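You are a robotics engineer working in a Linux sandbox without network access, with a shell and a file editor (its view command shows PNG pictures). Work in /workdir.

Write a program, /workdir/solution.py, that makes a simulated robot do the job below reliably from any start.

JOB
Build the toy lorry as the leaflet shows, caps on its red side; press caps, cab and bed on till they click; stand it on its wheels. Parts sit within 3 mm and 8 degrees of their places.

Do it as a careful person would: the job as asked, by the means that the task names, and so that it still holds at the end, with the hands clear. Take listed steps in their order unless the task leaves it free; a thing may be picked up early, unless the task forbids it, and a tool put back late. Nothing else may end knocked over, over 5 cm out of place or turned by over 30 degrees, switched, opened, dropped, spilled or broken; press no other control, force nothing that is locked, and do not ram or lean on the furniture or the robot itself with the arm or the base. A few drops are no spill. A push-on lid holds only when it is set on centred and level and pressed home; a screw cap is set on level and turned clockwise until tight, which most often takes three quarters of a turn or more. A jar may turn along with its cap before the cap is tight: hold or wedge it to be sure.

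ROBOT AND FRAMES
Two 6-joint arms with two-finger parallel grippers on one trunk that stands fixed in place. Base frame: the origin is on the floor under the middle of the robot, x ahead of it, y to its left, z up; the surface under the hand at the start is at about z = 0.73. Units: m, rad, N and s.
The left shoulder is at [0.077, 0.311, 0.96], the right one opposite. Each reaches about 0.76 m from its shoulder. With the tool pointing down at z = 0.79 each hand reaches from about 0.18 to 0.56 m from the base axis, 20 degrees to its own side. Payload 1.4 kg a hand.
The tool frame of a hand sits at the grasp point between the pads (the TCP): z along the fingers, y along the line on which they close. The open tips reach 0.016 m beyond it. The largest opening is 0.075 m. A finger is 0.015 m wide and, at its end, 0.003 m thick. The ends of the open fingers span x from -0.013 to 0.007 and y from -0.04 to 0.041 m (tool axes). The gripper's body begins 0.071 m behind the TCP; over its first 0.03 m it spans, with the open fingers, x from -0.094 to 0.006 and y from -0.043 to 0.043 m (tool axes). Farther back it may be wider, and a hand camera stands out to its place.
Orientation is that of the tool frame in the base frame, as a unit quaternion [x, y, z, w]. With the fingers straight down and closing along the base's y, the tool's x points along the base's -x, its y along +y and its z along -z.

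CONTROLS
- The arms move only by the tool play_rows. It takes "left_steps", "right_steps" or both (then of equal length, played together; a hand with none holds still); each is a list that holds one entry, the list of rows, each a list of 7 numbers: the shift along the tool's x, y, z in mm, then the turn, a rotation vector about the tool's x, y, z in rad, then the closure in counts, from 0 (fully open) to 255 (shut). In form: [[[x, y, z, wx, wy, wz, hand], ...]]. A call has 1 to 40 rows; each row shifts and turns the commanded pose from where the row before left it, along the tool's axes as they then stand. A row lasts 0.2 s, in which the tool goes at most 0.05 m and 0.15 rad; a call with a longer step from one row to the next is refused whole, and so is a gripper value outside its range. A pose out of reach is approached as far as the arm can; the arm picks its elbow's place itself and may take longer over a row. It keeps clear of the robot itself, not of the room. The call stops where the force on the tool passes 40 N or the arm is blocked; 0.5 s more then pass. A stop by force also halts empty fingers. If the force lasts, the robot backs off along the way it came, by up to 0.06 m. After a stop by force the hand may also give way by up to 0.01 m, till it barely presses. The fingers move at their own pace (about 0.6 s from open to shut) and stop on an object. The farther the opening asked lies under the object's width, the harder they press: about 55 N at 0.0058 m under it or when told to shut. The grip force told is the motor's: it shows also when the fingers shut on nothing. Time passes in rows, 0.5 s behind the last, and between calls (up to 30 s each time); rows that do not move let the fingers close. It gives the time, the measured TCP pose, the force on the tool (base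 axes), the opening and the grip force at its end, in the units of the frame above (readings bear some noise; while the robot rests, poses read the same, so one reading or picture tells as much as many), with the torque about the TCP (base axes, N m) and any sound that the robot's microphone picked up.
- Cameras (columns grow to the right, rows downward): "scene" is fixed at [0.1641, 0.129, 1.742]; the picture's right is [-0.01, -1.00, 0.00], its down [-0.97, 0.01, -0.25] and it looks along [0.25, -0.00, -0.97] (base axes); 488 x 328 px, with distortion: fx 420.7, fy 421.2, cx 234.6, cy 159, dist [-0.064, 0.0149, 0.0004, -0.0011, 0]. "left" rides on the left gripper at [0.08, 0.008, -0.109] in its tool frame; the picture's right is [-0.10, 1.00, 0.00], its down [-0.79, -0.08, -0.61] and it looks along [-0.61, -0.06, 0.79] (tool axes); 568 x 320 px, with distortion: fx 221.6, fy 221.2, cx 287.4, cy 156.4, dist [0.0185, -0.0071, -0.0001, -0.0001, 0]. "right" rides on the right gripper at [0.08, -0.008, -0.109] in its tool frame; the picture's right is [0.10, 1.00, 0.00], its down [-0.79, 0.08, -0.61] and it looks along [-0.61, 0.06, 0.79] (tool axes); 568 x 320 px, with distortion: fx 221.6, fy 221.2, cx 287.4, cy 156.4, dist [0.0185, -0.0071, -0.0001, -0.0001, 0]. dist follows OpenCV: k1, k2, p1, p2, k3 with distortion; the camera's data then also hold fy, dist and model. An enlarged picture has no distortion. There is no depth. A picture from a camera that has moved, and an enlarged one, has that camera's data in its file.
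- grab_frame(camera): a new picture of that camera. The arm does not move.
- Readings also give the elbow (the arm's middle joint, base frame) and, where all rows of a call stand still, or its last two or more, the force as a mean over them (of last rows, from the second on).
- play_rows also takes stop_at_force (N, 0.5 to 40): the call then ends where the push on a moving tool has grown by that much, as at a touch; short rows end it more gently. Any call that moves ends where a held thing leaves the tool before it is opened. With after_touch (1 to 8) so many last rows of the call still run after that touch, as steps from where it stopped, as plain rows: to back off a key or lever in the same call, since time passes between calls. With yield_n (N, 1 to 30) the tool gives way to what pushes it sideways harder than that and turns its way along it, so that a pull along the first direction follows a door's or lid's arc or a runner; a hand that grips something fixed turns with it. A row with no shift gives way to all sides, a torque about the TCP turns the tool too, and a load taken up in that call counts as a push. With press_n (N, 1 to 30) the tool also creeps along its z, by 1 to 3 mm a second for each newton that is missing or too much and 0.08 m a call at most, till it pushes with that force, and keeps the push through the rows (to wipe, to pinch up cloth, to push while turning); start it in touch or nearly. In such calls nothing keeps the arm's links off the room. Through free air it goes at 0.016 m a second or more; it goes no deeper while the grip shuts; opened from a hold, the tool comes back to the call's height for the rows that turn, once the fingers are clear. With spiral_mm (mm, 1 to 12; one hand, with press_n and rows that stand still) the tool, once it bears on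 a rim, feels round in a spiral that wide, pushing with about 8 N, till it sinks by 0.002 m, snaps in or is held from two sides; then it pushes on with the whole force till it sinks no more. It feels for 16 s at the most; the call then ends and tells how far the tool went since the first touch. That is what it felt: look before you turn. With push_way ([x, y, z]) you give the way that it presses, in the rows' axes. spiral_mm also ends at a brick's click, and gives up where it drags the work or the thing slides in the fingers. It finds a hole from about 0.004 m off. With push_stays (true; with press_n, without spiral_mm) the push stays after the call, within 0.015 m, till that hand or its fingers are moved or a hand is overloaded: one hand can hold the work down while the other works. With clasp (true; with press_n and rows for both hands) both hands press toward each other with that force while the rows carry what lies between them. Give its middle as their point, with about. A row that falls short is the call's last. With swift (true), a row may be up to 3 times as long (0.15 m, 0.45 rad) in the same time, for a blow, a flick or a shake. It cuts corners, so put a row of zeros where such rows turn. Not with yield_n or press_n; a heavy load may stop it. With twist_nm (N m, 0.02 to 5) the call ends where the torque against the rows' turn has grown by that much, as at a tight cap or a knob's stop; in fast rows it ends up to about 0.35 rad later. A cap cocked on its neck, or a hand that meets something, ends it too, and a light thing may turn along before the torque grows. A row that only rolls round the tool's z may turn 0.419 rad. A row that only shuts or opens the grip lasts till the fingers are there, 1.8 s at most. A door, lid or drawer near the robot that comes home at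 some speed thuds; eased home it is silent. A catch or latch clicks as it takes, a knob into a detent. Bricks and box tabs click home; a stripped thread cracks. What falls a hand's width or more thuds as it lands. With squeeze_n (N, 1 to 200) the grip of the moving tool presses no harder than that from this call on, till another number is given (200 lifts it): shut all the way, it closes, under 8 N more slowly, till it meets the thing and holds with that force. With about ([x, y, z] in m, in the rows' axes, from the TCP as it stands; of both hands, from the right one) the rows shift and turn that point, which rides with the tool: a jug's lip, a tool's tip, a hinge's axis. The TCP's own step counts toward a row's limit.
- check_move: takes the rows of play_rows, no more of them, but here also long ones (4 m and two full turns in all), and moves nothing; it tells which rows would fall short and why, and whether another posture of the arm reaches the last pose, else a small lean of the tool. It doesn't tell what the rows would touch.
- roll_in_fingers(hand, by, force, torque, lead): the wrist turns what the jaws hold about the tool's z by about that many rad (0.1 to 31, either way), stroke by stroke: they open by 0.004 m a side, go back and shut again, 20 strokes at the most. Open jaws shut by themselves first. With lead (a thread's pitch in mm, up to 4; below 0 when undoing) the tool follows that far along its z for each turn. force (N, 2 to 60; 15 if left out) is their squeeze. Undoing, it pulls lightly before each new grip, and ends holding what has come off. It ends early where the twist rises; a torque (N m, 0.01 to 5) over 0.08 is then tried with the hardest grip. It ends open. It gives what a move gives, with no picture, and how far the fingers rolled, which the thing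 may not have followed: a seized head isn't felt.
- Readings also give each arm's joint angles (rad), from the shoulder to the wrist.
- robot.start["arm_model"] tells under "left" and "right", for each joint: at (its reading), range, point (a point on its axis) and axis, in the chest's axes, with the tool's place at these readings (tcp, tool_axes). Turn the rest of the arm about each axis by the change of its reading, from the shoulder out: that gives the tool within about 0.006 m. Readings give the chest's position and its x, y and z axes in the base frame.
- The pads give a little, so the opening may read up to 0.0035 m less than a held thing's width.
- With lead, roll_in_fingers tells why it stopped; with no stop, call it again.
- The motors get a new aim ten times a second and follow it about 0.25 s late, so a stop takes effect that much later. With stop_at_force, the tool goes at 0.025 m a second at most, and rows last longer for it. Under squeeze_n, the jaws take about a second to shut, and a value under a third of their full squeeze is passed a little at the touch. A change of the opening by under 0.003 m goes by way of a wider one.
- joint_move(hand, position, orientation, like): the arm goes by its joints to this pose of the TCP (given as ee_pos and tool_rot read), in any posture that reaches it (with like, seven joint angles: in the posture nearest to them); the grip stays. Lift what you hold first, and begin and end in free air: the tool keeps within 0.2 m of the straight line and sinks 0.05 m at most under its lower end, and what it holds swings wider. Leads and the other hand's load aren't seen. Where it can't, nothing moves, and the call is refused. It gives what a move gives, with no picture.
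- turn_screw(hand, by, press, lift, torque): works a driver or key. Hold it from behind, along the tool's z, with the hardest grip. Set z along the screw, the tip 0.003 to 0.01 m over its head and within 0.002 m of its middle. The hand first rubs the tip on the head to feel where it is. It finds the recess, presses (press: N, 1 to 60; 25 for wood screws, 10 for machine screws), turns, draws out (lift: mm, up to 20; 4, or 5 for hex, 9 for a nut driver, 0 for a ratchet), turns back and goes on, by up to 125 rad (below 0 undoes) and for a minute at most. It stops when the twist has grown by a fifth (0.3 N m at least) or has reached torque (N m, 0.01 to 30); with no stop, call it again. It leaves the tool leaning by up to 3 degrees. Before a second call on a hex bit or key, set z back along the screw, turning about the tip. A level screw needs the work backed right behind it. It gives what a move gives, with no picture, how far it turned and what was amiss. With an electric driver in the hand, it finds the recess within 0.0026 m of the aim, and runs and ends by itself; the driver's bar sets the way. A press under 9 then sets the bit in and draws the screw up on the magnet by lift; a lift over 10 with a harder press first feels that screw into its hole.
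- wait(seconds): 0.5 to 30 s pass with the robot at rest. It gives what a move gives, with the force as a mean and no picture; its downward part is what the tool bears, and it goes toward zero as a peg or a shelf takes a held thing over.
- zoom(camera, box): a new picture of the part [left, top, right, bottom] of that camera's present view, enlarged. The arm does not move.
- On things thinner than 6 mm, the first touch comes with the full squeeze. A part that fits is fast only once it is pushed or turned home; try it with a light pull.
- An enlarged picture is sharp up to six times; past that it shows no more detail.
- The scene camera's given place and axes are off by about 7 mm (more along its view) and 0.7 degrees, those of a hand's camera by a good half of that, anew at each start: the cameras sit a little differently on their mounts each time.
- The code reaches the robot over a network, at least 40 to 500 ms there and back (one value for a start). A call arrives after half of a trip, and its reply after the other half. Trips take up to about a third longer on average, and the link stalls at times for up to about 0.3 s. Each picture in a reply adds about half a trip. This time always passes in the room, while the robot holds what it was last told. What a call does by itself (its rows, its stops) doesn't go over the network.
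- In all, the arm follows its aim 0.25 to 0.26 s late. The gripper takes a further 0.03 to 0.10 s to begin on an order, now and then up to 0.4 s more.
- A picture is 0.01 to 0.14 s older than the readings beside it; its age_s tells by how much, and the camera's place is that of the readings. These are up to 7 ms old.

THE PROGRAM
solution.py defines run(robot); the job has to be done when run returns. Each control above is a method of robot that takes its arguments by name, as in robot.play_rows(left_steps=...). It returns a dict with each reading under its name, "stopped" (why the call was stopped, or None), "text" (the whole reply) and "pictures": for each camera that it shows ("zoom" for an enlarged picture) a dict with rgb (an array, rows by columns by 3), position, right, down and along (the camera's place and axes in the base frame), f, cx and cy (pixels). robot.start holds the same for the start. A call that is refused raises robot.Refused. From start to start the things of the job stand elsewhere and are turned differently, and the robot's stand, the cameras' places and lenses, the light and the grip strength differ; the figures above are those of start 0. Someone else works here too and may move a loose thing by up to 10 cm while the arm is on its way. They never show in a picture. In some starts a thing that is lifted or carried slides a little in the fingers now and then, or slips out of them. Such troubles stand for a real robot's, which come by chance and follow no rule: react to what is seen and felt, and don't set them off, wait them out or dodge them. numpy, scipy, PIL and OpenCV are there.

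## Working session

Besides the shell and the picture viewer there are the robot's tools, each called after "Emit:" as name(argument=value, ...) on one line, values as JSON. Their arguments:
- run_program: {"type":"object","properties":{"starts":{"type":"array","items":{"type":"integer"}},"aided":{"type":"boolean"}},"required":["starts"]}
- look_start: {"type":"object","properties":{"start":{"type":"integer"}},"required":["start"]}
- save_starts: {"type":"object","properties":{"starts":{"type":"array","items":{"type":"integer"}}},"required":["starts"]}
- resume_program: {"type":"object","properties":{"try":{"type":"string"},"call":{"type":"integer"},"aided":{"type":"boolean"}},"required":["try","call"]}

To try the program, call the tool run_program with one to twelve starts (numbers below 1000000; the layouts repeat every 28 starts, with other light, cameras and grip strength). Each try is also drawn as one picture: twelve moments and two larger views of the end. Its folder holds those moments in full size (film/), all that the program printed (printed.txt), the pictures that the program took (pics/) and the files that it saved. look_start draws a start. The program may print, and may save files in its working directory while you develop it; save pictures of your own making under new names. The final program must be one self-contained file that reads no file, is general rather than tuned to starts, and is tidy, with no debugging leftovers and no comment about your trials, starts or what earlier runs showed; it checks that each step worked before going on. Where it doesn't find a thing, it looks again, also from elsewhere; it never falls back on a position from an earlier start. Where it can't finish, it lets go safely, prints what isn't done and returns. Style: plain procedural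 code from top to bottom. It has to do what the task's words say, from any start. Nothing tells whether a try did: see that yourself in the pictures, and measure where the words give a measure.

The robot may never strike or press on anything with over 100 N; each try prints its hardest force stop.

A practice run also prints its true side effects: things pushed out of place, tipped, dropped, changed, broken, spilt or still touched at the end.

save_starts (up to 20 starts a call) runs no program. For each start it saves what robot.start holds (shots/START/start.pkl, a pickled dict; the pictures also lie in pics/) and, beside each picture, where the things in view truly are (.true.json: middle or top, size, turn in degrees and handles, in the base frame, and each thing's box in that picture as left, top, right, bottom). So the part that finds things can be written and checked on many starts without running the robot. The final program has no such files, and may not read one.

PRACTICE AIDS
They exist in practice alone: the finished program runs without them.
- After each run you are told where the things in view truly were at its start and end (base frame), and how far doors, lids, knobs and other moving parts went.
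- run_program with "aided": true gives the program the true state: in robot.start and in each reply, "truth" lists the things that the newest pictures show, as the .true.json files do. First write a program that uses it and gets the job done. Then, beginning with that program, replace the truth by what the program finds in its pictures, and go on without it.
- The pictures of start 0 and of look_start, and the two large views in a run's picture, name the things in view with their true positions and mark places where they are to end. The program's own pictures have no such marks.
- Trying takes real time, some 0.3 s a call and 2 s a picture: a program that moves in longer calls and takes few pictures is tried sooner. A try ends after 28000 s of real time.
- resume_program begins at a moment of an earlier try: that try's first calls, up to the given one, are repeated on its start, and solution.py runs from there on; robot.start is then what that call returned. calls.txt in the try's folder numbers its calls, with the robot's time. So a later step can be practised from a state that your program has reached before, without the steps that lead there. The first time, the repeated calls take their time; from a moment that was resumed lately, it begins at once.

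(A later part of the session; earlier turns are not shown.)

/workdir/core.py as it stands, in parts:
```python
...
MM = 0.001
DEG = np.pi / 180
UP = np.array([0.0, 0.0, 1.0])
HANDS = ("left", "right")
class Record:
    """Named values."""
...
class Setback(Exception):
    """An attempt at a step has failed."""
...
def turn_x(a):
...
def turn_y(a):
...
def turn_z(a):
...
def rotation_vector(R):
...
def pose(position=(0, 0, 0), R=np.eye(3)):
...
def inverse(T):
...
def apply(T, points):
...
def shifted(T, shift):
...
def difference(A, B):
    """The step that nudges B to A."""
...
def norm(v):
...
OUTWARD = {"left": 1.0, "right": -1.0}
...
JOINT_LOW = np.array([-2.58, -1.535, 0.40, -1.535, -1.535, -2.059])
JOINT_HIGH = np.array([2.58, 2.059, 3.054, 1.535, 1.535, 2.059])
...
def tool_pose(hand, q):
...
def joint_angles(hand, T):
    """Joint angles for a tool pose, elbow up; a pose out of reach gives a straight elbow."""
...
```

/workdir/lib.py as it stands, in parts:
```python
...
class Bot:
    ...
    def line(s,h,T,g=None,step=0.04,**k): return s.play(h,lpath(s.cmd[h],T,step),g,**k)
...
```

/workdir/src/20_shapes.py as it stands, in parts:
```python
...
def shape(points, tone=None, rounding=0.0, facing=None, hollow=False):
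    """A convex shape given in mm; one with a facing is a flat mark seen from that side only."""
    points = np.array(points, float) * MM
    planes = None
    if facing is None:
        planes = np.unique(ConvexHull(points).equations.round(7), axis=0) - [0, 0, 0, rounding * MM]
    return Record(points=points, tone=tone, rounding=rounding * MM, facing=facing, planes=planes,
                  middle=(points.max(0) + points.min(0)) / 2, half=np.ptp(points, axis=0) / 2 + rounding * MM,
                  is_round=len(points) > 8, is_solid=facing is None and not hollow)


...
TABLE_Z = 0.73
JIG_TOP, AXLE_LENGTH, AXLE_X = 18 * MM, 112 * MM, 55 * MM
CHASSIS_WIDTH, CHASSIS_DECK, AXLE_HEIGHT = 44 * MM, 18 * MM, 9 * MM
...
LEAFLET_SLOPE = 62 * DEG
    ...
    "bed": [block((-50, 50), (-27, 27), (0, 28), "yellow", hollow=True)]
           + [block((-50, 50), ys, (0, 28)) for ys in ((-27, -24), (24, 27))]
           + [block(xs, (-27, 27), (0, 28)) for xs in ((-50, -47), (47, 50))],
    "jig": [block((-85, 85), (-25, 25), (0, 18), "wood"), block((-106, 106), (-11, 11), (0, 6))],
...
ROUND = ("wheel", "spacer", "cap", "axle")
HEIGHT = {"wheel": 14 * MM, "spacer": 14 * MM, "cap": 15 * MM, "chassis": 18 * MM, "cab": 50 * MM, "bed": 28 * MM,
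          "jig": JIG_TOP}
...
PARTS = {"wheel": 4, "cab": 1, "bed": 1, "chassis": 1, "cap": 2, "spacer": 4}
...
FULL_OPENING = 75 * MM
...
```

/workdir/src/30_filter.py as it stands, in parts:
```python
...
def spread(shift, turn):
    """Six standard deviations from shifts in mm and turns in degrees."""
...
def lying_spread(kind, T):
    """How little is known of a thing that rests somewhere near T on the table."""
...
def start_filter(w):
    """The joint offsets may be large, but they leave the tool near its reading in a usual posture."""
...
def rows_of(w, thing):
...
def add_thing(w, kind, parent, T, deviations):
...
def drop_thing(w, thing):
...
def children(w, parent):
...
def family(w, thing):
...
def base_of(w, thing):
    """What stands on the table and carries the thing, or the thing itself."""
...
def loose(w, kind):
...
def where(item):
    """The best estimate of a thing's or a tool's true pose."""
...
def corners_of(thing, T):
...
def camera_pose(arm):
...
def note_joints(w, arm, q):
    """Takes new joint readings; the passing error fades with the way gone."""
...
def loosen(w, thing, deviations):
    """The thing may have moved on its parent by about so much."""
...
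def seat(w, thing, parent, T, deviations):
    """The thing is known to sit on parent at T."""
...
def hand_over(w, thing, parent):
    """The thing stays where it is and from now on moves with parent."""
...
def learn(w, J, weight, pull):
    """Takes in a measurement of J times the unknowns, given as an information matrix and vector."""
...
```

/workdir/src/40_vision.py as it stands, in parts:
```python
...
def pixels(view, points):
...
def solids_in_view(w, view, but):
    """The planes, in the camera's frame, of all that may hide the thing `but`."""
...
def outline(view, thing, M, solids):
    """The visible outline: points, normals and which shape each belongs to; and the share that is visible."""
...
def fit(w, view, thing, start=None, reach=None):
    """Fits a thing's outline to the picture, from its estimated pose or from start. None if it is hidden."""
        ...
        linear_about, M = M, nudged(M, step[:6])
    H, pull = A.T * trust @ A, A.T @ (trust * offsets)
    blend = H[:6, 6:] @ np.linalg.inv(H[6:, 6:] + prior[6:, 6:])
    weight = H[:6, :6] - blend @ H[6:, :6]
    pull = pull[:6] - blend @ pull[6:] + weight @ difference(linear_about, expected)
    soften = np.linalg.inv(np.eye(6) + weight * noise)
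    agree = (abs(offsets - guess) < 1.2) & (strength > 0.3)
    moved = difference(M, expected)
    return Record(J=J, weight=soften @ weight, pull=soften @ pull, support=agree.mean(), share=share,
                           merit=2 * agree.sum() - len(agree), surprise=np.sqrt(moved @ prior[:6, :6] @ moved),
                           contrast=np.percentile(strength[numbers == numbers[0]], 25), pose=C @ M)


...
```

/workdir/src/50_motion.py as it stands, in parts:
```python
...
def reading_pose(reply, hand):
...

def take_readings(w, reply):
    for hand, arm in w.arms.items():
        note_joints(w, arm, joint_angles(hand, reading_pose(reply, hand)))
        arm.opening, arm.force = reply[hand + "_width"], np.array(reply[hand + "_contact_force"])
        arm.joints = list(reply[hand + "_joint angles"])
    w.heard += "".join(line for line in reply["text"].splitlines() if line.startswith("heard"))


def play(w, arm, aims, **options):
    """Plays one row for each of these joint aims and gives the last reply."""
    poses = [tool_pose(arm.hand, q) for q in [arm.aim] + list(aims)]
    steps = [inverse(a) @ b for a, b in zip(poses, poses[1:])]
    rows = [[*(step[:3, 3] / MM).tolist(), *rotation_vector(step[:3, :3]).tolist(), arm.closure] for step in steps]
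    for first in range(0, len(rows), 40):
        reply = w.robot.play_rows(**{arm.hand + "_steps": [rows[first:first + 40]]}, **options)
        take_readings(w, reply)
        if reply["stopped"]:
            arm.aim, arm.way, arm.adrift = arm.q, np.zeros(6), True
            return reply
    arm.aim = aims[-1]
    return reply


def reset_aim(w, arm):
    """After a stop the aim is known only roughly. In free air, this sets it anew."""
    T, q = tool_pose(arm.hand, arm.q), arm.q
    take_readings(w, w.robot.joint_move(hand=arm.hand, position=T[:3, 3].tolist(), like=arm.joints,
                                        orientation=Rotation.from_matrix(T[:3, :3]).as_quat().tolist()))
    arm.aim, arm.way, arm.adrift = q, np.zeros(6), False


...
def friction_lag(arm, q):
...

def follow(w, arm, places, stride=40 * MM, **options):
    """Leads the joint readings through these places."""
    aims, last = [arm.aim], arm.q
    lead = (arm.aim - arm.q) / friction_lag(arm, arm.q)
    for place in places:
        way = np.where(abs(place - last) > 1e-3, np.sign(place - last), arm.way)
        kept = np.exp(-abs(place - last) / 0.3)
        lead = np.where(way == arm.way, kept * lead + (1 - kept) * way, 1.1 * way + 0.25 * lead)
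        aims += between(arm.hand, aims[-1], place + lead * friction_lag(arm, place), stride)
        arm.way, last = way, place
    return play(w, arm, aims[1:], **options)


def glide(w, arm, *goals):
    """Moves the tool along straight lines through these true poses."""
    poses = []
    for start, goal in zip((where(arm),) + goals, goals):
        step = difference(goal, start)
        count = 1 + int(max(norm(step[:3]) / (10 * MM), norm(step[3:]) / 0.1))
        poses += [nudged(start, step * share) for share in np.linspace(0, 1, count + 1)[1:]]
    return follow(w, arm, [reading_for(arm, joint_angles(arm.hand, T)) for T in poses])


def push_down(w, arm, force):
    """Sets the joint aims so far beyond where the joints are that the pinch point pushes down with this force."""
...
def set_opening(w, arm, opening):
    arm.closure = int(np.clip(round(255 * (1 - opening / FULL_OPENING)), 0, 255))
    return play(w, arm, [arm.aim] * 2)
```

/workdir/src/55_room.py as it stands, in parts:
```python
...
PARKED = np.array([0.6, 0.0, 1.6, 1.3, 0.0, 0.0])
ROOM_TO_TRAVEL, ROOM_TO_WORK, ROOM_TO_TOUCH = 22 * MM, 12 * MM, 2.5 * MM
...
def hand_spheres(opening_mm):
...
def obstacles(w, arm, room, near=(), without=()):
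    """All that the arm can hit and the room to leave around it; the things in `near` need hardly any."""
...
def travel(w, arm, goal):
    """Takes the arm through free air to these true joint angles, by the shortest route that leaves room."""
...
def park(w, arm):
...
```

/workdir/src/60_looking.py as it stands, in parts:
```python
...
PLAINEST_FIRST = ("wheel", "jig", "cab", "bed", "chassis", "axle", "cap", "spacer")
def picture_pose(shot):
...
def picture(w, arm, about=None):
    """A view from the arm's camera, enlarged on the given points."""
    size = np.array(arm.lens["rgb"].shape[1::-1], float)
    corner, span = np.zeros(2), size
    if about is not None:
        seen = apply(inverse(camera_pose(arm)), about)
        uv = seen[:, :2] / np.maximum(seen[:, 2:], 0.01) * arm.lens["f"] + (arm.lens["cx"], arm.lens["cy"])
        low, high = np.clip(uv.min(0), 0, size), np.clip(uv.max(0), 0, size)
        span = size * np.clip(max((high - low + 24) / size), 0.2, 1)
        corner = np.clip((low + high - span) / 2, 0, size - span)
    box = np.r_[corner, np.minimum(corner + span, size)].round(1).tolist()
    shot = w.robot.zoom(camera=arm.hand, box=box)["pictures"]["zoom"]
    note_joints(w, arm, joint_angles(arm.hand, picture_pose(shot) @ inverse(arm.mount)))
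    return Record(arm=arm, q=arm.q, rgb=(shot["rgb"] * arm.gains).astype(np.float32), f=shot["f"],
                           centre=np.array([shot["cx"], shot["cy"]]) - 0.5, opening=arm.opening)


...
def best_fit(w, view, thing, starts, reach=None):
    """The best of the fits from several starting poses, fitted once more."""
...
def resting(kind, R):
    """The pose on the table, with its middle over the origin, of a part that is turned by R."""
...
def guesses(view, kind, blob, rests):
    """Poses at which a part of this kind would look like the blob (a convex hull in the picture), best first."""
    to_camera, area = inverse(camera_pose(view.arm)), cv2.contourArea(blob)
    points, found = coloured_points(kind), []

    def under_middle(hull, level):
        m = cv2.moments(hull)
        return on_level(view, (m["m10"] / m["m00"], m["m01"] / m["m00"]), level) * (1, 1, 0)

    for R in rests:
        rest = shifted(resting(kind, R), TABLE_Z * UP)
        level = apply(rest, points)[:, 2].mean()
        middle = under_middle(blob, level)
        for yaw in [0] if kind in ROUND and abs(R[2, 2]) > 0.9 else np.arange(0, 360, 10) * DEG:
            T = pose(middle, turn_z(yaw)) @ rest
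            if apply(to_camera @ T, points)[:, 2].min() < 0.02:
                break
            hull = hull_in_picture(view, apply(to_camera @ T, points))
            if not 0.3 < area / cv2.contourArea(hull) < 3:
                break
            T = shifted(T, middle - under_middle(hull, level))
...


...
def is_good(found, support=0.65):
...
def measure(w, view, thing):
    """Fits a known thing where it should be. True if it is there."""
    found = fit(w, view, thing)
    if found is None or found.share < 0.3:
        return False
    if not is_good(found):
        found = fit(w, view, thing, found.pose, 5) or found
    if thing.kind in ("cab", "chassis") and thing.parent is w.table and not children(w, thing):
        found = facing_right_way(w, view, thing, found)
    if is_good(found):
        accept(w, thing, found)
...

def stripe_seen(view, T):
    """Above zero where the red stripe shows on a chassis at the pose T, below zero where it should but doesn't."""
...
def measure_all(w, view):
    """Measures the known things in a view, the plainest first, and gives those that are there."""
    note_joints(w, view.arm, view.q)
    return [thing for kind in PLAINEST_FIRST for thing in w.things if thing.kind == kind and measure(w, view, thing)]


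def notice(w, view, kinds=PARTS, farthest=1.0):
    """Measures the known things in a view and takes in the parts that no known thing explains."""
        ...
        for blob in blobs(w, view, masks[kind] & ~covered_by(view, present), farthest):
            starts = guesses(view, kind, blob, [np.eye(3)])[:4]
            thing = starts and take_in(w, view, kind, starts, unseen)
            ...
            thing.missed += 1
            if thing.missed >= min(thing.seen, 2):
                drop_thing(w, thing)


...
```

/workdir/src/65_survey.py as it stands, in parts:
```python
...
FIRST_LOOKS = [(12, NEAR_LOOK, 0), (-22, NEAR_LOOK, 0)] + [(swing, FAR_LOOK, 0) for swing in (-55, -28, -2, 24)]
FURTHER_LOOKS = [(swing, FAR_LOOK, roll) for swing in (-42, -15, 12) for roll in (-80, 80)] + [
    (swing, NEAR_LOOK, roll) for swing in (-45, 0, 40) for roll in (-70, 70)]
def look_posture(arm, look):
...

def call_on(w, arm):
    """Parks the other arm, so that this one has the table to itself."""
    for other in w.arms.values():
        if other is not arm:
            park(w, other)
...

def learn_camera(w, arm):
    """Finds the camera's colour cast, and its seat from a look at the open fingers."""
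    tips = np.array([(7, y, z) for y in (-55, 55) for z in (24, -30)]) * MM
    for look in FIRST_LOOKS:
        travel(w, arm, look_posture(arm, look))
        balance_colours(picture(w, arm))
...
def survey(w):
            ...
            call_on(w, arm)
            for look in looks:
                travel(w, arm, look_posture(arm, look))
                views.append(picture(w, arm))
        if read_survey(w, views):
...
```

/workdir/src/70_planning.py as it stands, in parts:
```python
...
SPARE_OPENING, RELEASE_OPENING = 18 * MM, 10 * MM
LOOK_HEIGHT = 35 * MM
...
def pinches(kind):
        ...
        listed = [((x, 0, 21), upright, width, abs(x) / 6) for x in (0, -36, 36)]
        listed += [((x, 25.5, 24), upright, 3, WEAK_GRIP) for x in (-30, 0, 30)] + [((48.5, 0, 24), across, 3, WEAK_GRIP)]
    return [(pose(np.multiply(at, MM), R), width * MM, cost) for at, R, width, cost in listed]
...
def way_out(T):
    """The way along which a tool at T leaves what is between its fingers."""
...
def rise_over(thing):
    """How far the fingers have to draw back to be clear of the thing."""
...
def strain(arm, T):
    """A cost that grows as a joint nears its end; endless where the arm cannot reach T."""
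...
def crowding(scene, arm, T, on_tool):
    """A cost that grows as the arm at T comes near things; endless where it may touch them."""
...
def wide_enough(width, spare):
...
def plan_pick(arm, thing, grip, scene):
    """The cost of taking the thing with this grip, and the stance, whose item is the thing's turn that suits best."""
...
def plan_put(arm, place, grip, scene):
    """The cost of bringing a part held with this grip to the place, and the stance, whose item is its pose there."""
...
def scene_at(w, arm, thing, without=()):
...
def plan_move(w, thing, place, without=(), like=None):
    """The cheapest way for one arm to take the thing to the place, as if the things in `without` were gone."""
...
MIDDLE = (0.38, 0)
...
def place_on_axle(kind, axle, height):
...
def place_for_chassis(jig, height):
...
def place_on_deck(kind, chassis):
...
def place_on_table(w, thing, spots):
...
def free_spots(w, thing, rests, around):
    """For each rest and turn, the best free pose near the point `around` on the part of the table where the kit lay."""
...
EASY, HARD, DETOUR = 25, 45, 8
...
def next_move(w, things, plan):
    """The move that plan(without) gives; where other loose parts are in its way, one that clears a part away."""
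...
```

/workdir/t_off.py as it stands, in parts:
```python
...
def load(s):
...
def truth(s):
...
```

View /workdir/v/m.png

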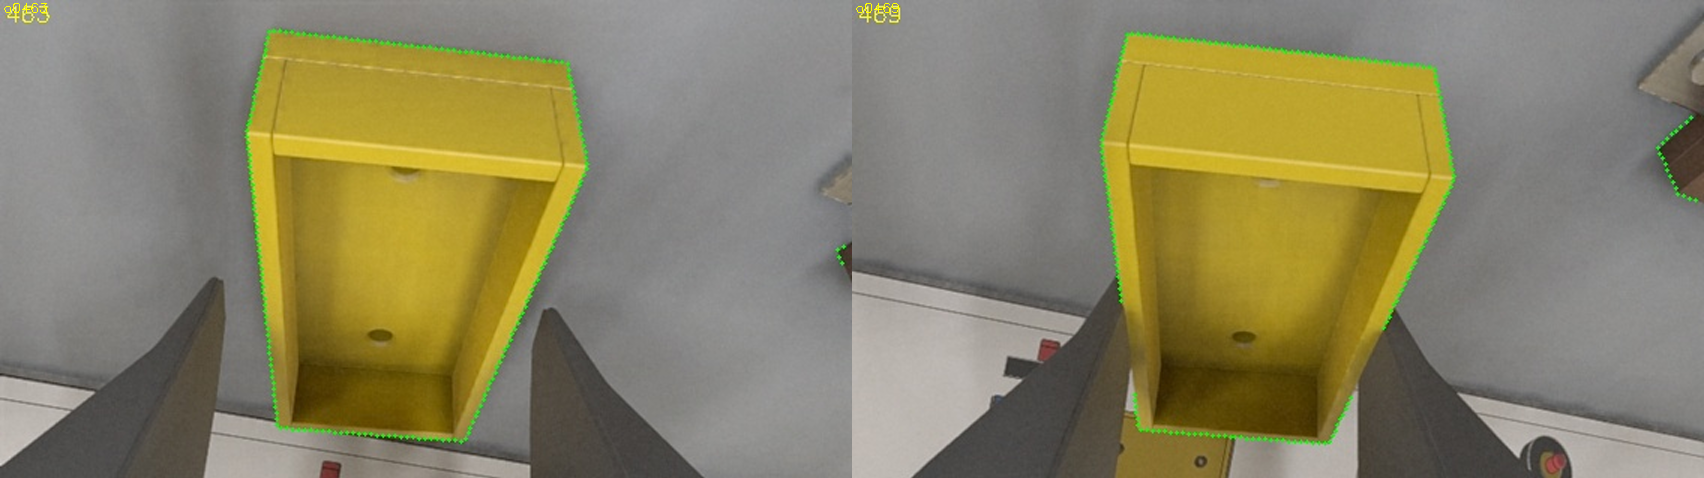

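```bash
cd /workdir && sed -i 's/((-27, -24), (24, 27))/((-27, -23), (23, 27))/; s/((-50, -47), (47, 50))/((-50, -46), (46, 50))/' src/20_shapes.py && sed -i 's/((x, 25.5, 24), upright, 3, WEAK_GRIP)/((x, 25, 24), upright, 4, WEAK_GRIP)/; s/((48.5, 0, 24), across, 3, WEAK_GRIP)/((48, 0, 24), across, 4, WEAK_GRIP)/' src/70_planning.py && cat > src/80_handling.py <<'E'


# ---------------------------------------------------------------- taking and putting

SEARCH = np.array([0, 0, 1.5, -1.5, 3, -3]) * MM
PRESSES = (7, 11, 16, 22)


def stand_off(w, arm, T):
    """Travels to the pose from which the hand goes in and to which it comes back, and looks round."""
    travel(w, arm, joint_angles(arm.hand, T))
    arm.way_back = T
    notice(w, picture(w, arm))


def back_out(w, arm):
    glide(w, arm, arm.way_back)
    arm.way_back = None


def need_room(arm, scene, T, opening):
    if strain(arm, T) + crowding(scene, arm, T, hand_spheres(round(opening / MM))) == np.inf:
        raise Setback("the hand has no room to go in")


def come_in(w, arm, aim, about, steps):
    """Brings the tool to each of these steps away from aim() and looks from there. Gives what it saw last."""
    for step in steps:
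        glide(w, arm, shifted(aim(), step))
        seen = measure_all(w, picture(w, arm, about()))
    return seen


def settle(w, arm, goal, tolerance):
    """Corrects the tool's pose until it is at the goal. The height counts half."""
    for _ in range(4):
        if norm(difference(goal, where(arm)) * (1, 1, 0.5, 0.03, 0.03, 0.04)) > tolerance:
            glide(w, arm, goal)


def take_hold(w, arm, thing, grip):
    """Shuts the fingers, which centre the thing and turn it square to them."""
    set_opening(w, arm, 0)
    if not 0.9 * grip.width - 2.5 * MM < arm.opening < grip.width + 2 * MM:
        thing.failures += 1
        loosen(w, thing, lying_spread(thing.kind, where(thing)) / 10)
        raise Setback(f"the fingers missed the {thing.kind}")
    hand_over(w, thing, arm)
    loosen(w, thing, spread((0.3, 10, 0.3), (10, 0.7, 10)))
    bound = [1, 3, 5]
    weight = np.diag(spread(0.2, 0.3)[bound]**-2)
    miss = difference(inverse(grip.T), thing.T)[bound]
    learn(w, np.eye(len(w.P))[rows_of(w, thing)[bound]], weight, weight @ miss)
    arm.width = grip.width


def pick(w, arm, thing, grip):
    def aim():
        return where(thing) @ grip.T

    def about():
        return corners_of(thing, where(thing))

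    call_on(w, arm)
    _, stance = plan_pick(arm, thing, grip, scene_at(w, arm, thing))
    thing.T = thing.T @ stance.item
    rise = lift = rise_over(thing)
    if base_of(w, thing) is w.jig and not children(w, thing):
        lift = TABLE_Z + JIG_TOP + AXLE_LENGTH - about()[:, 2].min()
    set_opening(w, arm, wide_enough(grip.width, SPARE_OPENING))
    stand_off(w, arm, shifted(aim(), (rise + LOOK_HEIGHT) * stance.way))
    if thing not in w.things or thing not in measure_all(w, picture(w, arm, about())):
        lose(w, thing, "is not where it was")
    need_room(arm, scene_at(w, arm, thing), aim(), arm.opening)
    seen = come_in(w, arm, aim, about, [rise * stance.way, 5 * MM * stance.way])
    settle(w, arm, aim(), 1.5 * MM)
    if thing not in seen + measure_all(w, picture(w, arm, about())):
        lose(w, thing, "does not show between the fingers")
    settle(w, arm, aim(), 2.2 * MM)
    take_hold(w, arm, thing, grip)
    arm.way_back = shifted(where(arm), (lift + 15 * MM) * UP)
    back_out(w, arm)
    measure_all(w, picture(w, arm, about()))


def height_above(arm, T):
    return where(arm)[2, 3] - T[2, 3]


def has_clicked(w):
    return "snap" in w.heard or "click" in w.heard


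def press_home(w, arm, forces):
    """Presses harder and harder until there is a click."""
    for force in forces:
        if not has_clicked(w):
            push_down(w, arm, force)
    push_down(w, arm, 0)
    return has_clicked(w)


def enter(w, arm, aim, about, place):
    """Lowers the held part onto the axle or the pegs. If it bears on their ends, tries again close by."""
    for offset in SEARCH:
        if children(w, arm)[0] not in come_in(w, arm, aim, about, np.outer(place.rise + np.array([11, 5]) * MM, UP)):
            continue
        sight = camera_pose(arm)[:3, 2] * (1, 1, 0)
        goal = shifted(aim(), offset * sight / norm(sight))
        settle(w, arm, shifted(goal, (place.rise + 4 * MM) * UP), 1.2 * MM)
        glide(w, arm, shifted(goal, (place.rise + MM) * UP), shifted(goal, (place.rise - 16 * MM) * UP))
        depth = place.rise - height_above(arm, aim())
        if press_home(w, arm, PRESSES if depth > 3.5 * MM else PRESSES[:1]) if place.clicks else depth > 7 * MM:
            return
    raise Setback(f"the {place.kind} does not go on")


def put(w, arm, thing, place):
    def aim():
        return where(place.parent) @ stance.item @ inverse(thing.T)

    def about():
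        return np.vstack([corners_of(thing, T) for T in (where(thing), where(place.parent) @ stance.item)])

    base, opening = base_of(w, place.parent), wide_enough(arm.width, RELEASE_OPENING)
    held = Record(T=inverse(thing.T), width=arm.width)
    _, stance = plan_put(arm, place, held, obstacles(w, arm, ROOM_TO_WORK, [base]))
    if stance is None:
        raise Setback(f"the {thing.kind} lies badly in the fingers")
    stand_off(w, arm, shifted(aim(), (place.rise + LOOK_HEIGHT) * UP))
    seen = measure_all(w, picture(w, arm, about()))
    seen += come_in(w, arm, aim, about, [(place.rise + 22 * MM) * UP])
    if base.kind == "chassis" and not set(seen) & set(family(w, base)):
        lose(w, base, "is not where it stood")
    need_room(arm, obstacles(w, arm, ROOM_TO_WORK, [base]), shifted(aim(), stance.low * UP), opening)
    if base is w.table:
        come_in(w, arm, aim, about, [place.rise * UP])
        glide(w, arm, shifted(aim(), -4 * MM * UP))
    else:
        w.heard, w.brought = "", stance.item
        enter(w, arm, aim, about, place)
        if not place.clicks:
            glide(w, arm, shifted(aim(), stance.low * UP))
    push_down(w, arm, 0)
    seat(w, thing, place.parent, stance.item, spread((4, 4, 0.3), (0.3, 0.3, 3)) if base is w.table else SEATED)
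    arm.way_back = shifted(where(arm), (rise_over(thing) + 25 * MM) * way_out(where(arm)))
    if place.parent.kind == "axle":
        arm.way_back[2, 3] = max(arm.way_back[2, 3], aim_height(w) + 20 * MM)
    set_opening(w, arm, opening)
    back_out(w, arm)


def aim_height(w):
    return TABLE_Z + JIG_TOP + AXLE_LENGTH


def free_hand(w):
    """After a setback: takes the hand back out the way it came, and puts what it holds on the table."""
    arm = w.busy
    if arm.way_back is not None:
        push_down(w, arm, 0)
        if not children(w, arm):
            set_opening(w, arm, wide_enough(arm.opening, RELEASE_OPENING))
        back_out(w, arm)
    for thing in children(w, arm):
        spots = [(cost + 10 * (1 - T[2, 2]), T)
                 for around in STOPS for cost, T in free_spots(w, thing, w.rests[thing.kind], around)]
        put(w, arm, thing, place_on_table(w, thing, spots))
E
cat > src/90_run.py <<'E'


# ---------------------------------------------------------------- the steps of the leaflet

STACK = (("wheel", 0), ("spacer", 14), ("chassis", 28), ("spacer", 72), ("wheel", 86), ("cap", 101.5))
STANDING = pose((0, 0, 15.5 * MM))
ATTEMPTS, MOST_MOVES = 8, 6


def carry_out(w, move):
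    pick(w, move.arm, move.thing, move.grip)
    put(w, move.arm, move.thing, move.place)


def part_at(w, place):
    """The part that shows where one was last brought to this place, or near there. None if there is none."""
    if w.brought is None:
        return None
    there = [thing for thing in children(w, place.parent)
             if thing.kind == place.kind and norm(thing.T[:3, 3] - w.brought[:3, 3]) < 30 * MM]
    thing = there[0] if there else add_thing(w, place.kind, place.parent, w.brought, SEATED)
    if place.clicks and has_clicked(w):
        measure_all(w, picture(w, w.busy, corners_of(thing, where(thing))))
        return thing
    for doubt in (spread(0, 0), spread((2, 2, 10), (4, 4, 0))):
        loosen(w, thing, doubt)
        if look_for(w, thing):
            return thing
    drop_thing(w, thing)
    w.brought = None
    return None


def fit_part(w, place):
    """Brings a part to the place, with such moves before as that takes, and checks that it is home."""
    for _ in range(MOST_MOVES):
        there = part_at(w, place)
        if there and (has_clicked(w) if place.clicks else abs(there.T[2, 3] - w.brought[2, 3]) < 3 * MM):
            return
        things = [there] if there else find(w, place.kind)
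        move = next_move(w, things, functools.partial(plan_route, w, things, place))
        if move.cost == np.inf:
            search(w, place.kind, len(things) + 1)
            raise Setback(f"no hand can bring a {place.kind} to its place")
        carry_out(w, move)
    raise Setback(f"the {place.kind} does not get home")


def fit_on_axle(w, kind, number, height):
    fit_part(w, place_on_axle(kind, w.axles[number], height))


def fit_chassis(w, height):
    fit_part(w, place_for_chassis(w.jig, height))


def model_lorry(w, chassis):
    """From now on the wheels and caps go with the chassis, which hangs in the play of their bores when it stands."""
    for thing in [thing for thing in w.things if thing.kind in ROUND or thing.parent is chassis]:
        if thing in w.things:
            drop_thing(w, thing)
    play = spread((0.4, 1.2, 0.3 if is_standing(w, chassis) else 3), (1.5, 0, 1.5))
    for x, (kind, height) in itertools.product((-AXLE_X, AXLE_X), STACK):
        if kind != "chassis":
            hang = (1.5 if kind == "wheel" else 0.5) * MM
            add_thing(w, kind, chassis, pose((x, (50 - height) * MM, AXLE_HEIGHT + hang), turn_x(np.pi / 2)), play)
    for kind in w.on_deck:
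        add_thing(w, kind, chassis, place_on_deck(kind, chassis).poses[0][1], SEATED)
    w.rests["chassis"] = [STANDING]


def is_standing(w, chassis):
    return chassis.parent is w.table and chassis.T[2, 2] > 0.98


def stand_lorry(w):
    """Stands the lorry on its wheels, if it isn't, where the cab and the bed are easy to bring. Gives its chassis."""
    def cost_of_deck():
        return sum(min(plan_move(w, thing, place_on_deck(kind, chassis)).cost, HARD) / 4
                   for kind in ("cab", "bed") for thing in loose(w, kind)[:1])

    chassis = ([thing for thing in children(w, w.jig) if thing.kind == "chassis"] or find(w, "chassis"))[0]
    if not children(w, chassis):
        model_lorry(w, chassis)
    if not is_standing(w, chassis):
        move = next_move(w, [chassis], functools.partial(plan_stop, w, chassis, [STANDING], cost_of_deck))
        if move.cost == np.inf:
            raise Setback("no hand can lift the lorry")
        carry_out(w, move)
        if move.thing is not chassis:
            return stand_lorry(w)
        model_lorry(w, chassis)
        if not look_for(w, chassis):
            lose(w, chassis, "does not stand where it was put")
    return chassis


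def fit_on_deck(w, kind):
    fit_part(w, place_on_deck(kind, stand_lorry(w)))
    w.on_deck.append(kind)


def clear_hands(w):
    for arm in w.arms.values():
        park(w, arm)


def leaflet_steps():
    steps = [("find the jig and the parts", survey)]
    for layer, (kind, height) in enumerate(STACK, 1):
        if kind == "chassis":
            steps.append(("put the chassis on the axles", fit_chassis, height * MM))
        else:
            steps += [(f"put a {kind} on axle {number + 1} (layer {layer})", fit_on_axle, kind, number, height * MM)
                      for number in (0, 1)]
    steps.append(("stand the lorry on its wheels", stand_lorry))
    return steps + [(f"press the {kind} on", fit_on_deck, kind) for kind in ("cab", "bed")]


def persist(w, step, *details):
    """Does a step. After a setback it frees the hand and tries again, each time with more variety."""
    w.brought, w.heard = None, ""
    for attempt in range(ATTEMPTS):
        w.variety = 2 * attempt
        try:
            free_hand(w)
            step(w, *details)
            return True
        except (Setback, w.robot.Refused) as trouble:
            print(f"Setback: {trouble}.")
    return False


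def new_world(robot):
    w = Record(robot=robot, things=[], arms={}, P=np.zeros((48, 48)), heard="", on_deck=[], variety=0,
               dice=np.random.default_rng(0), last_seen=dict.fromkeys(PARTS, MIDDLE),
               rests={kind: [resting(kind, np.eye(3))] for kind in [*PARTS, "jig"]})
    at_rest = robot.wait(seconds=2)
    for number, hand in enumerate(HANDS):
        lens, tool = robot.grab_frame(camera=hand)["pictures"][hand], reading_pose(at_rest, hand)
        q = joint_angles(hand, tool)
        w.busy = w.arms[hand] = Record(
            kind="arm", hand=hand, x=np.zeros(24), rows=24 * number + np.arange(24), q=q, aim=q, way=np.zeros(6),
            adrift=False, way_back=None, closure=0, lens=lens, gains=np.ones(3), mount=inverse(tool) @ picture_pose(lens))
    start_filter(w)
    take_readings(w, at_rest)
    w.table = add_thing(w, "table", None, pose((0, 0, TABLE_Z)), spread(0, 0))
    add_thing(w, "stand", None, np.eye(4), spread(0, 0))
    return w


def run(robot):
    w, steps = new_world(robot), leaflet_steps()
    while steps and persist(w, *steps[0][1:]):
        steps.pop(0)
    if not persist(w, clear_hands):
        steps.append(("take the hands clear",))
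    print("Not done: " + "; ".join(step[0] for step in steps) if steps else "The lorry is built and stands on its wheels.")
E
python3 - <<'E'
p='/workdir/src/80_handling.py'; s=open(p).read()
s=s.replace("lift = TABLE_Z + JIG_TOP + AXLE_LENGTH - about()","lift = AXLE_TIPS_Z - about()")
s=s.replace("aim_height(w) + 20 * MM)","AXLE_TIPS_Z + 25 * MM)")
s=s.replace('''def aim_height(w):
    return TABLE_Z + JIG_TOP + AXLE_LENGTH


''','')
s=s.replace('''PRESSES = (7, 11, 16, 22)
''','''PRESSES = (7, 11, 16, 22)
AXLE_TIPS_Z = TABLE_Z + JIG_TOP + AXLE_LENGTH
SEATED = spread(0.3, (0.5, 0.5, 0))
''')
open(p,'w').write(s)

p='/workdir/src/50_motion.py'; s=open(p).read()
s=s.replace('''    w.heard += "".join(line for line in reply["text"].splitlines() if line.startswith("heard"))
''','''    listen(w, reply)
''')
s=s.replace('''def take_readings(''','''def listen(w, reply):
    w.heard += "".join(line for line in reply["text"].splitlines() if line.startswith("heard"))


def lose(w, thing, reason):
    """Forgets a thing that has to be looked for again, and gives up the attempt."""
    w.last_seen[thing.kind] = where(thing)[:2, 3]
    if thing in w.things:
        drop_thing(w, thing)
    raise Setback(f"the {thing.kind} {reason}")


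def take_readings(''')
a=s.index('def play('); b=s.index('def reset_aim')
s=s[:a]+'''def play(w, arm, aims):
    """Plays one row for each of these joint aims. A stop, or the loss of what the hand holds, is a setback."""
    aims = np.clip(aims, JOINT_LOW, JOINT_HIGH)
    for first in range(0, len(aims), 40):
        poses = [tool_pose(arm.hand, q) for q in [arm.aim, *aims[first:first + 40]]]
        steps = [inverse(a) @ b for a, b in zip(poses, poses[1:])]
        rows = [[*(step[:3, 3] / MM).tolist(), *rotation_vector(step[:3, :3]).tolist(), arm.closure] for step in steps]
        reply = w.robot.play_rows(**{arm.hand + "_steps": [rows]})
        take_readings(w, reply)
        arm.aim = aims[first:first + 40][-1]
        if reply["stopped"]:
            arm.aim, arm.way, arm.adrift = arm.q, np.zeros(6), True
        for thing in children(w, arm):
            if arm.opening < 0.4 * arm.width:
                lose(w, thing, "has slipped out of the fingers")
        if reply["stopped"]:
            raise Setback(reply["stopped"])


'''+s[b:]
s=s.replace("def follow(w, arm, places, stride=40 * MM, **options):","def follow(w, arm, places):")
s=s.replace("friction_lag(arm, place), stride)","friction_lag(arm, place), 40 * MM)")
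s=s.replace("    return play(w, arm, aims[1:], **options)","    play(w, arm, aims[1:])")
s=s.replace("    return follow(","    follow(").replace("    return play(","    play(")
open(p,'w').write(s)

p='/workdir/src/40_vision.py'; s=open(p).read()
s=s.replace('''support=agree.mean(), share=share,
                           merit=2 * agree.sum() - len(agree), surprise=np.sqrt(moved @ prior[:6, :6] @ moved),
                           contrast=''','''support=agree.mean(), share=share,
                  count=len(agree), merit=2 * agree.sum() - len(agree), surprise=np.sqrt(moved @ prior[:6, :6] @ moved),
                  contrast=''')
open(p,'w').write(s)

p='/workdir/src/60_looking.py'; s=open(p).read()
s=s.replace('''    shot = w.robot.zoom(camera=arm.hand, box=box)["pictures"]["zoom"]
''','''    reply = w.robot.zoom(camera=arm.hand, box=box)
    listen(w, reply)
    shot = reply["pictures"]["zoom"]
''')
s=s.replace('''f=shot["f"],
                           centre=''','''f=shot["f"],
                  centre=''')
s=s.replace('''    for R in rests:
        rest = shifted(resting(kind, R), TABLE_Z * UP)
''','''    for rest in (shifted(rest, TABLE_Z * UP) for rest in rests):
''').replace("kind in ROUND and abs(R[2, 2]) > 0.9 else np.arange","kind in ROUND and abs(rest[2, 2]) > 0.9 else np.arange")
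s=s.replace("guesses(view, kind, blob, [np.eye(3)])","guesses(view, kind, blob, w.rests[kind])")
s=s.replace('''    if found is None or found.share < 0.3:
        return False
    if not is_good(found):
        found = fit(w, view, thing, found.pose, 5) or found
''','''    if found is None or (found.share < 0.3 and (thing.kind != "chassis" or found.count < 16)):
        return False
    if not is_good(found):
        found = fit(w, view, thing, found.pose, 5) or found
    if thing.parent.kind == "arm" and (found.support < 0.85 or found.surprise > 3):
        found = after_slide(w, view, thing, found)
''')
s=s.replace('''def stripe_seen(''','''def after_slide(w, view, thing, found):
    """Tries whether a held thing has slid in the fingers, and gives the fit that holds."""
    before = w.P.copy()
    loosen(w, thing, spread((4, 0.3, 4), (1, 10, 1)))
    slid = best_fit(w, view, thing, [where(thing) @ pose(R=turn_y(a * DEG)) for a in (0, -8, 8)])
    if is_good(slid) and (found.surprise > 3 or slid.support > found.support + 0.1):
        return slid
    w.P = before
    return found


def stripe_seen(''')
s=s.replace('''    """Measures the known things in a view, the plainest first, and gives those that are there."""
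    note_joints(w, view.arm, view.q)
    return [thing for kind in PLAINEST_FIRST for thing in w.things if thing.kind == kind and measure(w, view, thing)]
''','''    """Measures the known things in a view, the held and the plainest first, and gives those that are there."""
    note_joints(w, view.arm, view.q)
    things = [thing for kind in PLAINEST_FIRST for thing in w.things if thing.kind == kind]
    return [thing for thing in sorted(things, key=lambda t: t.parent is not view.arm) if measure(w, view, thing)]
''')
s=s.replace('''            if thing.missed >= min(thing.seen, 2):
''','''            if thing.missed >= min(thing.seen, 2):
                w.last_seen[thing.kind] = where(thing)[:2, 3]
''')
s=s.replace("def notice(w, view, kinds=PARTS, farthest=1.0):","def notice(w, view, kinds=PARTS, farthest=0.92):")
open(p,'w').write(s)

p='/workdir/src/65_survey.py'; s=open(p).read()
s=s.replace('''def learn_camera(''','''def look_from(w, arm, look):
    call_on(w, arm)
    set_opening(w, arm, 0)
    travel(w, arm, look_posture(arm, look))


def looks_toward(w, spot):
    """All looks of both arms, those first that have this spot of the table near the middle of the picture."""
    def off_middle(option):
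        arm, look = option
        seen = apply(inverse(tool_pose(arm.hand, look_posture(arm, look)) @ arm.mount), (*spot, TABLE_Z))
        return norm(seen[:2] + (0, 0.15 * seen[2])) + 0.3 * abs(seen[2] - 0.25) + 0.05 * (arm is not w.busy)

    return sorted(itertools.product(w.arms.values(), FIRST_LOOKS + FURTHER_LOOKS), key=off_middle)


def look_for(w, thing):
    """Whether the thing shows where it should be, seen from where the hand is or else from elsewhere."""
    for option in [None] + looks_toward(w, where(thing)[:2, 3])[:3]:
        if option:
            look_from(w, *option)
        if thing in measure_all(w, picture(w, w.busy, corners_of(thing, where(thing)))):
            return True
    return False


def found_parts(w, kind):
    """The loose parts of a kind; of the cab and the chassis it has to be sure which end is the front."""
    return [thing for thing in loose(w, kind) if kind not in ("cab", "chassis") or thing.direction > 12]


def search(w, kind, count):
    """Looks over the table until so many parts of the kind are found, first where one was last seen."""
    for arm, look in looks_toward(w, w.last_seen[kind]):
        if len(found_parts(w, kind)) >= count:
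            return
        look_from(w, arm, look)
        notice(w, picture(w, arm))
        around = np.array([(x, y, 0) for x in (-0.1, 0.1) for y in (-0.1, 0.1)]) + (*w.last_seen[kind], TABLE_Z)
        notice(w, picture(w, arm, around))


def find(w, kind):
    for thing in loose(w, kind):
        w.last_seen[kind] = where(thing)[:2, 3]
    search(w, kind, 1)
    if not loose(w, kind):
        raise Setback(f"no {kind} is to be seen")
    return loose(w, kind)


def learn_camera(''')
s=s.replace('''        learn_camera(w, arm)
        set_opening(w, arm, 0)
''','''        learn_camera(w, arm)
''')
s=s.replace('''            call_on(w, arm)
            for look in looks:
                travel(w, arm, look_posture(arm, look))
''','''            for look in looks:
                look_from(w, arm, look)
''')
s=s.replace('''.equations
            return
''','''.equations
            for kind, count in PARTS.items():
                search(w, kind, count)
            return
''')
s=s.replace('''    tips = np.array([(7, y, z) for y in (-55, 55) for z in (24, -30)]) * MM
''','''    tips = np.array([(7, y, z) for y in (-55, 55) for z in (24, -30)]) * MM
    set_opening(w, arm, FULL_OPENING)
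''')
open(p,'w').write(s)
p='/workdir/src/50_motion.py'; s=open(p).read()
s=s.replace('''    arm.closure = int(np.clip(round(255 * (1 - opening / FULL_OPENING)), 0, 255))
    play(w, arm, [arm.aim] * 2)''','''    closure = int(np.clip(round(255 * (1 - opening / FULL_OPENING)), 0, 255))
    if closure != arm.closure:
        arm.closure = closure
        play(w, arm, [arm.aim] * 2)''')
open(p,'w').write(s)
E
cat > src/dev.py <<'E'
import pickle, time, sys, traceback, types
np.set_printoptions(precision=1, suppress=True, linewidth=200)
NAMES={'toy wheel':'wheel','short spacer':'spacer','red cap':'cap','lorry chassis':'chassis','lorry cab':'cab','load bed':'bed','steel axle':'axle'}
DEV=Record(calls=0,truth=[],t=0,log=open('log.txt','w'),texts=open('texts.txt','w'),shots=True,seen='',place=None,step=0)
sys.modules['rec']=types.ModuleType('rec'); sys.modules['rec'].Record=Record; Record.__module__='rec'
def restore(robot,path):
    DEV.calls,DEV.step,w=pickle.load(open(path,'rb')); w.robot=Spy(robot); return w
def say(*a):
    print('%4d %5.0f'%(DEV.calls,DEV.t),*a,file=DEV.log,flush=True)
class Spy:
    def __init__(s,robot): s.r=robot; s.start=robot.start; s.Refused=robot.Refused
    def __getattr__(s,name):
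        def call(**k):
            DEV.calls+=1
            r=getattr(s.r,name)(**k); DEV.t=r.get('t',DEV.t)
            if r.get('truth'): DEV.truth=r['truth']
            if name!='zoom': print(DEV.calls,name,{a:b for a,b in k.items() if 'steps' not in a},r['text'],file=DEV.texts,flush=True)
            if r.get('stopped'): say('STOPPED',r['stopped'])
            for l in r['text'].splitlines():
                if l.startswith('heard'): say('HEARD',l)
            return r
        return call
def true_of(t):
    c=where(t)@np.r_[0,0,0.051 if t.kind=='axle' else 0.0125 if t.kind=='chassis' else HEIGHT[t.kind]/2,1]
    L=[x for x in DEV.truth if NAMES.get(x['name'])==t.kind]
    if not L: return None,c[:3]
    return min(L,key=lambda x:norm(np.array(x['centre'])-c[:3])),c[:3]
def wrap(name,before=None,after=None):
    f=globals()[name]
    def g(*a,**k):
        if before: before(*a,**k)
        r=f(*a,**k)
        if after: after(r,*a,**k)
        return r
    globals()[name]=g
def dump(w,name):
    r=w.robot; w.robot=None
    pickle.dump((DEV.calls,DEV.step,w),open(name,'wb')); w.robot=r
def overlay(w,view):
    im=np.clip(255*(np.clip(view.rgb[:,:,::-1],0,255)/255)**0.7,0,255).astype(np.uint8).copy(); C=camera_pose(view.arm)
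    for t in w.things:
        if t.kind in PLAINEST_FIRST and t.shapes:
            p,n,k,sh=outline(view,t,inverse(C)@where(t),solids_in_view(w,view,t))
            for u in pixels(view,p): cv2.circle(im,tuple(int(x) for x in np.rint(u)),1,(0,255,0),-1)
    cv2.imwrite('o%04d.jpg'%view.call,im,[cv2.IMWRITE_JPEG_QUALITY,85])
def _pic(v,w,arm,about=None): v.call=DEV.calls
wrap('picture',after=_pic)
def _fit(r,w,view,thing,*a,**k): thing.last=r and tuple(round(float(x),2) for x in (r.support,r.surprise,r.share))
wrap('fit',after=_fit)
def _ma(r,w,view):
    if DEV.shots and hasattr(w,'jig'): overlay(w,view)
    DEV.seen=' '.join('%s%s%.2f/%.1f'%(t.kind[:3],'+' if t in r else '-',*t.last[:2]) for t in w.things if getattr(t,'last',None) and (t.last[2]>0.3 or t in r))
wrap('measure_all',after=_ma)
def relerr(w,arm):
    s=''
    for t in children(w,arm):
        P=DEV.place
        if P is None or P.parent is w.table: continue
        o=P.parent if P.parent.kind!='jig' else w.axles[0]
        (a,ca),(b,cb)=true_of(t),true_of(o)
        if a and b: s+=' err%s tilt%s/%s'%(((ca-cb)-(np.array(a['centre'])-b['centre']))/MM,a['tilt'],b['tilt'])
    return s
def _ci(r,w,arm,aim,about,steps):
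    miss=difference(shifted(aim(),steps[-1]),where(arm))
    say(' in h%.0f miss'%(norm(steps[-1])/MM),miss[:3]/MM,relerr(w,arm),'|',DEV.seen)
wrap('come_in',after=_ci)
def _st0(w,arm,goal,tol): DEV.c0=DEV.calls
def _st(r,w,arm,goal,tol): say(' settled',DEV.calls-DEV.c0,difference(goal,where(arm))[:3]/MM)
wrap('settle',_st0,_st)
def _ha(r,arm,T): say(' height %.1f of %.1f'%(r/MM,DEV.place.rise/MM),'side',(where(arm)-T)[:2,3]/MM,'F',arm.force)
wrap('height_above',after=_ha)
def _pd(r,w,arm,force):
    P=DEV.place; t=children(w,arm)
    say(' push',force,'F',arm.force,'at',(inverse(where(P.parent))@where(t[0]))[:3,3]/MM if P and t else '')
wrap('push_down',after=_pd)
def _pick(w,arm,thing,grip): DEV.place=None; say('PICK',thing.kind,arm.hand,where(thing)[:3,3]*1000,'up',where(thing)[2,:3],'dir',thing.direction,'gripcost %.1f w%.0f'%(grip.cost,grip.width/MM))
def _picked(r,w,arm,thing,grip): say(' held',arm.opening/MM,difference(thing.T,inverse(grip.T))[:3]/MM,difference(thing.T,inverse(grip.T))[3:]/DEG,thing.last)
wrap('pick',_pick,_picked)
def _so(r,w,arm,T): say(' at lean %.0f q'%(np.arccos(-T[2,2])/DEG),(arm.q/DEG).round(),'|',DEV.seen)
wrap('stand_off',after=_so)
def _put(w,arm,thing,place,*a): DEV.place=place; say('PUT',thing.kind,'on',place.parent.kind)
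wrap('put',_put)
def _lf(r,w,thing): say(' look_for',thing.kind,r,thing.T[:3,3]/MM,DEV.seen)
wrap('look_for',after=_lf)
def table_list(w): return ' '.join('%s%d(%.0f,%.0f%s)'%(t.kind[:3],t.seen,*(t.T[:2,3]*1000),'' if t.T[2,2]>0.9 else ' up%s'%t.T[2,:3].round()) for t in children(w,w.table))
def _se0(w,kind,count): DEV.c1=DEV.calls
def _se(r,w,kind,count):
    if DEV.calls>DEV.c1: say('SEARCHED',kind,count,'calls',DEV.calls-DEV.c1,table_list(w))
wrap('search',_se0,_se)
def _sv(r,w): say('SURVEY',table_list(w))
wrap('survey',after=_sv)
def _nm0(*a): DEV.cpu=time.process_time()
def _nm(r,*a): say('MOVE cost %.1f'%r.cost,(r.thing.kind,r.place.parent.kind) if r.cost<np.inf else '','cpu %.0f'%(time.process_time()-DEV.cpu))
wrap('next_move',_nm0,_nm)
def _as(r,w,view,thing,found):
    if r is not found: say('SLID',thing.kind,difference(inverse(where(view.arm))@r.pose,thing.T)/np.r_[[MM]*3,[DEG]*3],'%.2f/%.1f -> %.2f/%.1f'%(found.support,found.surprise,r.support,r.surprise))
wrap('after_slide',after=_as)
def _ti(r,w,view,kind,starts,unseen):
    if r and hasattr(w,'bench'): say('NOTICED',kind,r.T[:3,3]/MM,r.T[2,:3],r.seen,r.last)
wrap('take_in',after=_ti)
def _ps(w,step,*d): say('STEP',DEV.step,step.__name__,*d,'cpu %.0f'%time.process_time()); dump(w,'w%04d.pkl'%DEV.calls); DEV.step+=1
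wrap('persist',_ps)
def _sb(self,*a): Exception.__init__(self,*a); say('SETBACK',*a)
Setback.__init__=_sb
_run,_new_world,_steps=run,new_world,leaflet_steps
def run(robot):
    global new_world,leaflet_steps
    if RESUME:
        w=restore(robot,'/workdir/runs/'+RESUME); new_world=lambda r:w; leaflet_steps=lambda first=DEV.step:_steps()[first:]
    try: _run(Spy(robot))
    except Exception:
        say('CRASH',traceback.format_exc()); raise
RESUME=None
E
cat > t_plan.py <<'E'
from t_off import *
import time
def truth_world(s):
    w=Record(things=[],arms={},P=np.zeros((48,48)),busy=None,variety=0,dice=np.random.default_rng(0),on_deck=[],rests={k:[resting(k,np.eye(3))] for k in PARTS})
    for k,h in enumerate(HANDS):
        w.busy=w.arms[h]=Record(kind='arm',hand=h,x=np.zeros(24),rows=np.arange(24)+24*k,q=PARKED*[OUTWARD[h],1,1,1,1,1],opening=0.0)
    start_filter(w); w.table=add_thing(w,'table',None,pose((0,0,.73)),spread(0,0)); add_thing(w,'stand',None,np.eye(4),spread(0,0))
    T=truth(s); ax=[t for t in T if t['name']=='steel axle']; c=np.mean([t['centre'] for t in ax],0)
    w.jig=add_thing(w,'jig',w.table,pose((c[0],c[1],0),turn_z(ax[0]['yaw']*DEG)),spread(0,0))
    w.axles=[add_thing(w,'axle',w.jig,pose((x*AXLE_X,0,JIG_TOP)),spread(0,0)) for x in (-1,1)]
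    add_thing(w,'leaflet',w.table,w.jig.T@pose((0,0.15,0),turn_x(LEAFLET_SLOPE)),spread(0,0))
    for t in T:
        k=NAMES.get(t['name'])
        if k and k!='axle': add_thing(w,k,w.table,pose((*t['centre'][:2],0),turn_z(t['yaw']*DEG)),spread(0,0)).direction=99
    w.bench=ConvexHull(np.vstack([corners_of(t,where(t)) for t in children(w,w.table) if t.kind!='leaflet'])[:,:2]).equations
    return w
OUT=[]
def fake_carry(w,m):
    c,st=plan_pick(m.arm,m.thing,m.grip,m.scenes[0]); c2,s2=plan_put(m.arm,m.place,m.grip,m.scenes[1])
    OUT.append('%s%s:%s%.0f%s/l%.0f'%(m.thing.kind[:3],'>T(%.2f,%.2f)'%tuple(s2.item[:2,3]) if m.place.parent is w.table else '',m.arm.hand[0].upper(),m.cost,'w' if m.grip.cost>=8 else '',np.arccos(-st.T[2,2])/DEG))
    w.busy=m.arm; seat(w,m.thing,m.place.parent,s2.item,spread(0,0))
    if m.place.parent is not w.table: w.brought=s2.item; w.heard='snap'
core.carry_out=fake_carry; core.look_for=lambda w,t:True; core.search=lambda *a:None; core.measure_all=core.picture=lambda *a:None
if __name__=='__main__':
  for s in [int(a) for a in sys.argv[1:]] or range(14):
    w=truth_world(s); t0=time.time(); OUT.clear()
    for name,step,*d in leaflet_steps()[1:]:
        w.brought,w.heard=None,''
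        try: step(w,*d)
        except Setback as e: OUT.append('FAIL(%s)'%e)
    print(s,' '.join(OUT),'%.0fs'%(time.time()-t0),flush=True)
E
python3 build.py; (timeout 550 python3 t_plan.py 0 2 4 6 8 10 12 > v/p0.txt 2>&1 &) ; timeout 550 python3 t_plan.py 1 3 5 7 9 11 13; cat v/p0.txt
```

```text
Traceback (most recent call last):
  File "/workdir/t_plan.py", line 29, in <module>
    try: step(w,*d)
         ~~~~^^^^^^
  File "/workdir/core.py", line 1720, in fit_on_axle
    fit_part(w, place_on_axle(kind, w.axles[number], height))
    ~~~~~~~~^^^^^^^^^^^^^^^^^^^^^^^^^^^^^^^^^^^^^^^^^^^^^^^^^
  File "/workdir/core.py", line 1710, in fit_part
    things = [there] if there else find(w, place.kind)
                                   ~~~~^^^^^^^^^^^^^^^
  File "/workdir/core.py", line 1222, in find
    w.last_seen[kind] = where(thing)[:2, 3]
    ^^^^^^^^^^^
AttributeError: 'Record' object has no attribute 'last_seen'Traceback (most recent call last):
  File "/workdir/t_plan.py", line 29, in <module>
    try: step(w,*d)
         ~~~~^^^^^^
  File "/workdir/core.py", line 1720, in fit_on_axle
    fit_part(w, place_on_axle(kind, w.axles[number], height))
    ~~~~~~~~^^^^^^^^^^^^^^^^^^^^^^^^^^^^^^^^^^^^^^^^^^^^^^^^^
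  File "/workdir/core.py", line 1710, in fit_part
    things = [there] if there else find(w, place.kind)
                                   ~~~~^^^^^^^^^^^^^^^
  File "/workdir/core.py", line 1222, in find
    w.last_seen[kind] = where(thing)[:2, 3]
    ^^^^^^^^^^^
AttributeError: 'Record' object has no attribute 'last_seen'
```

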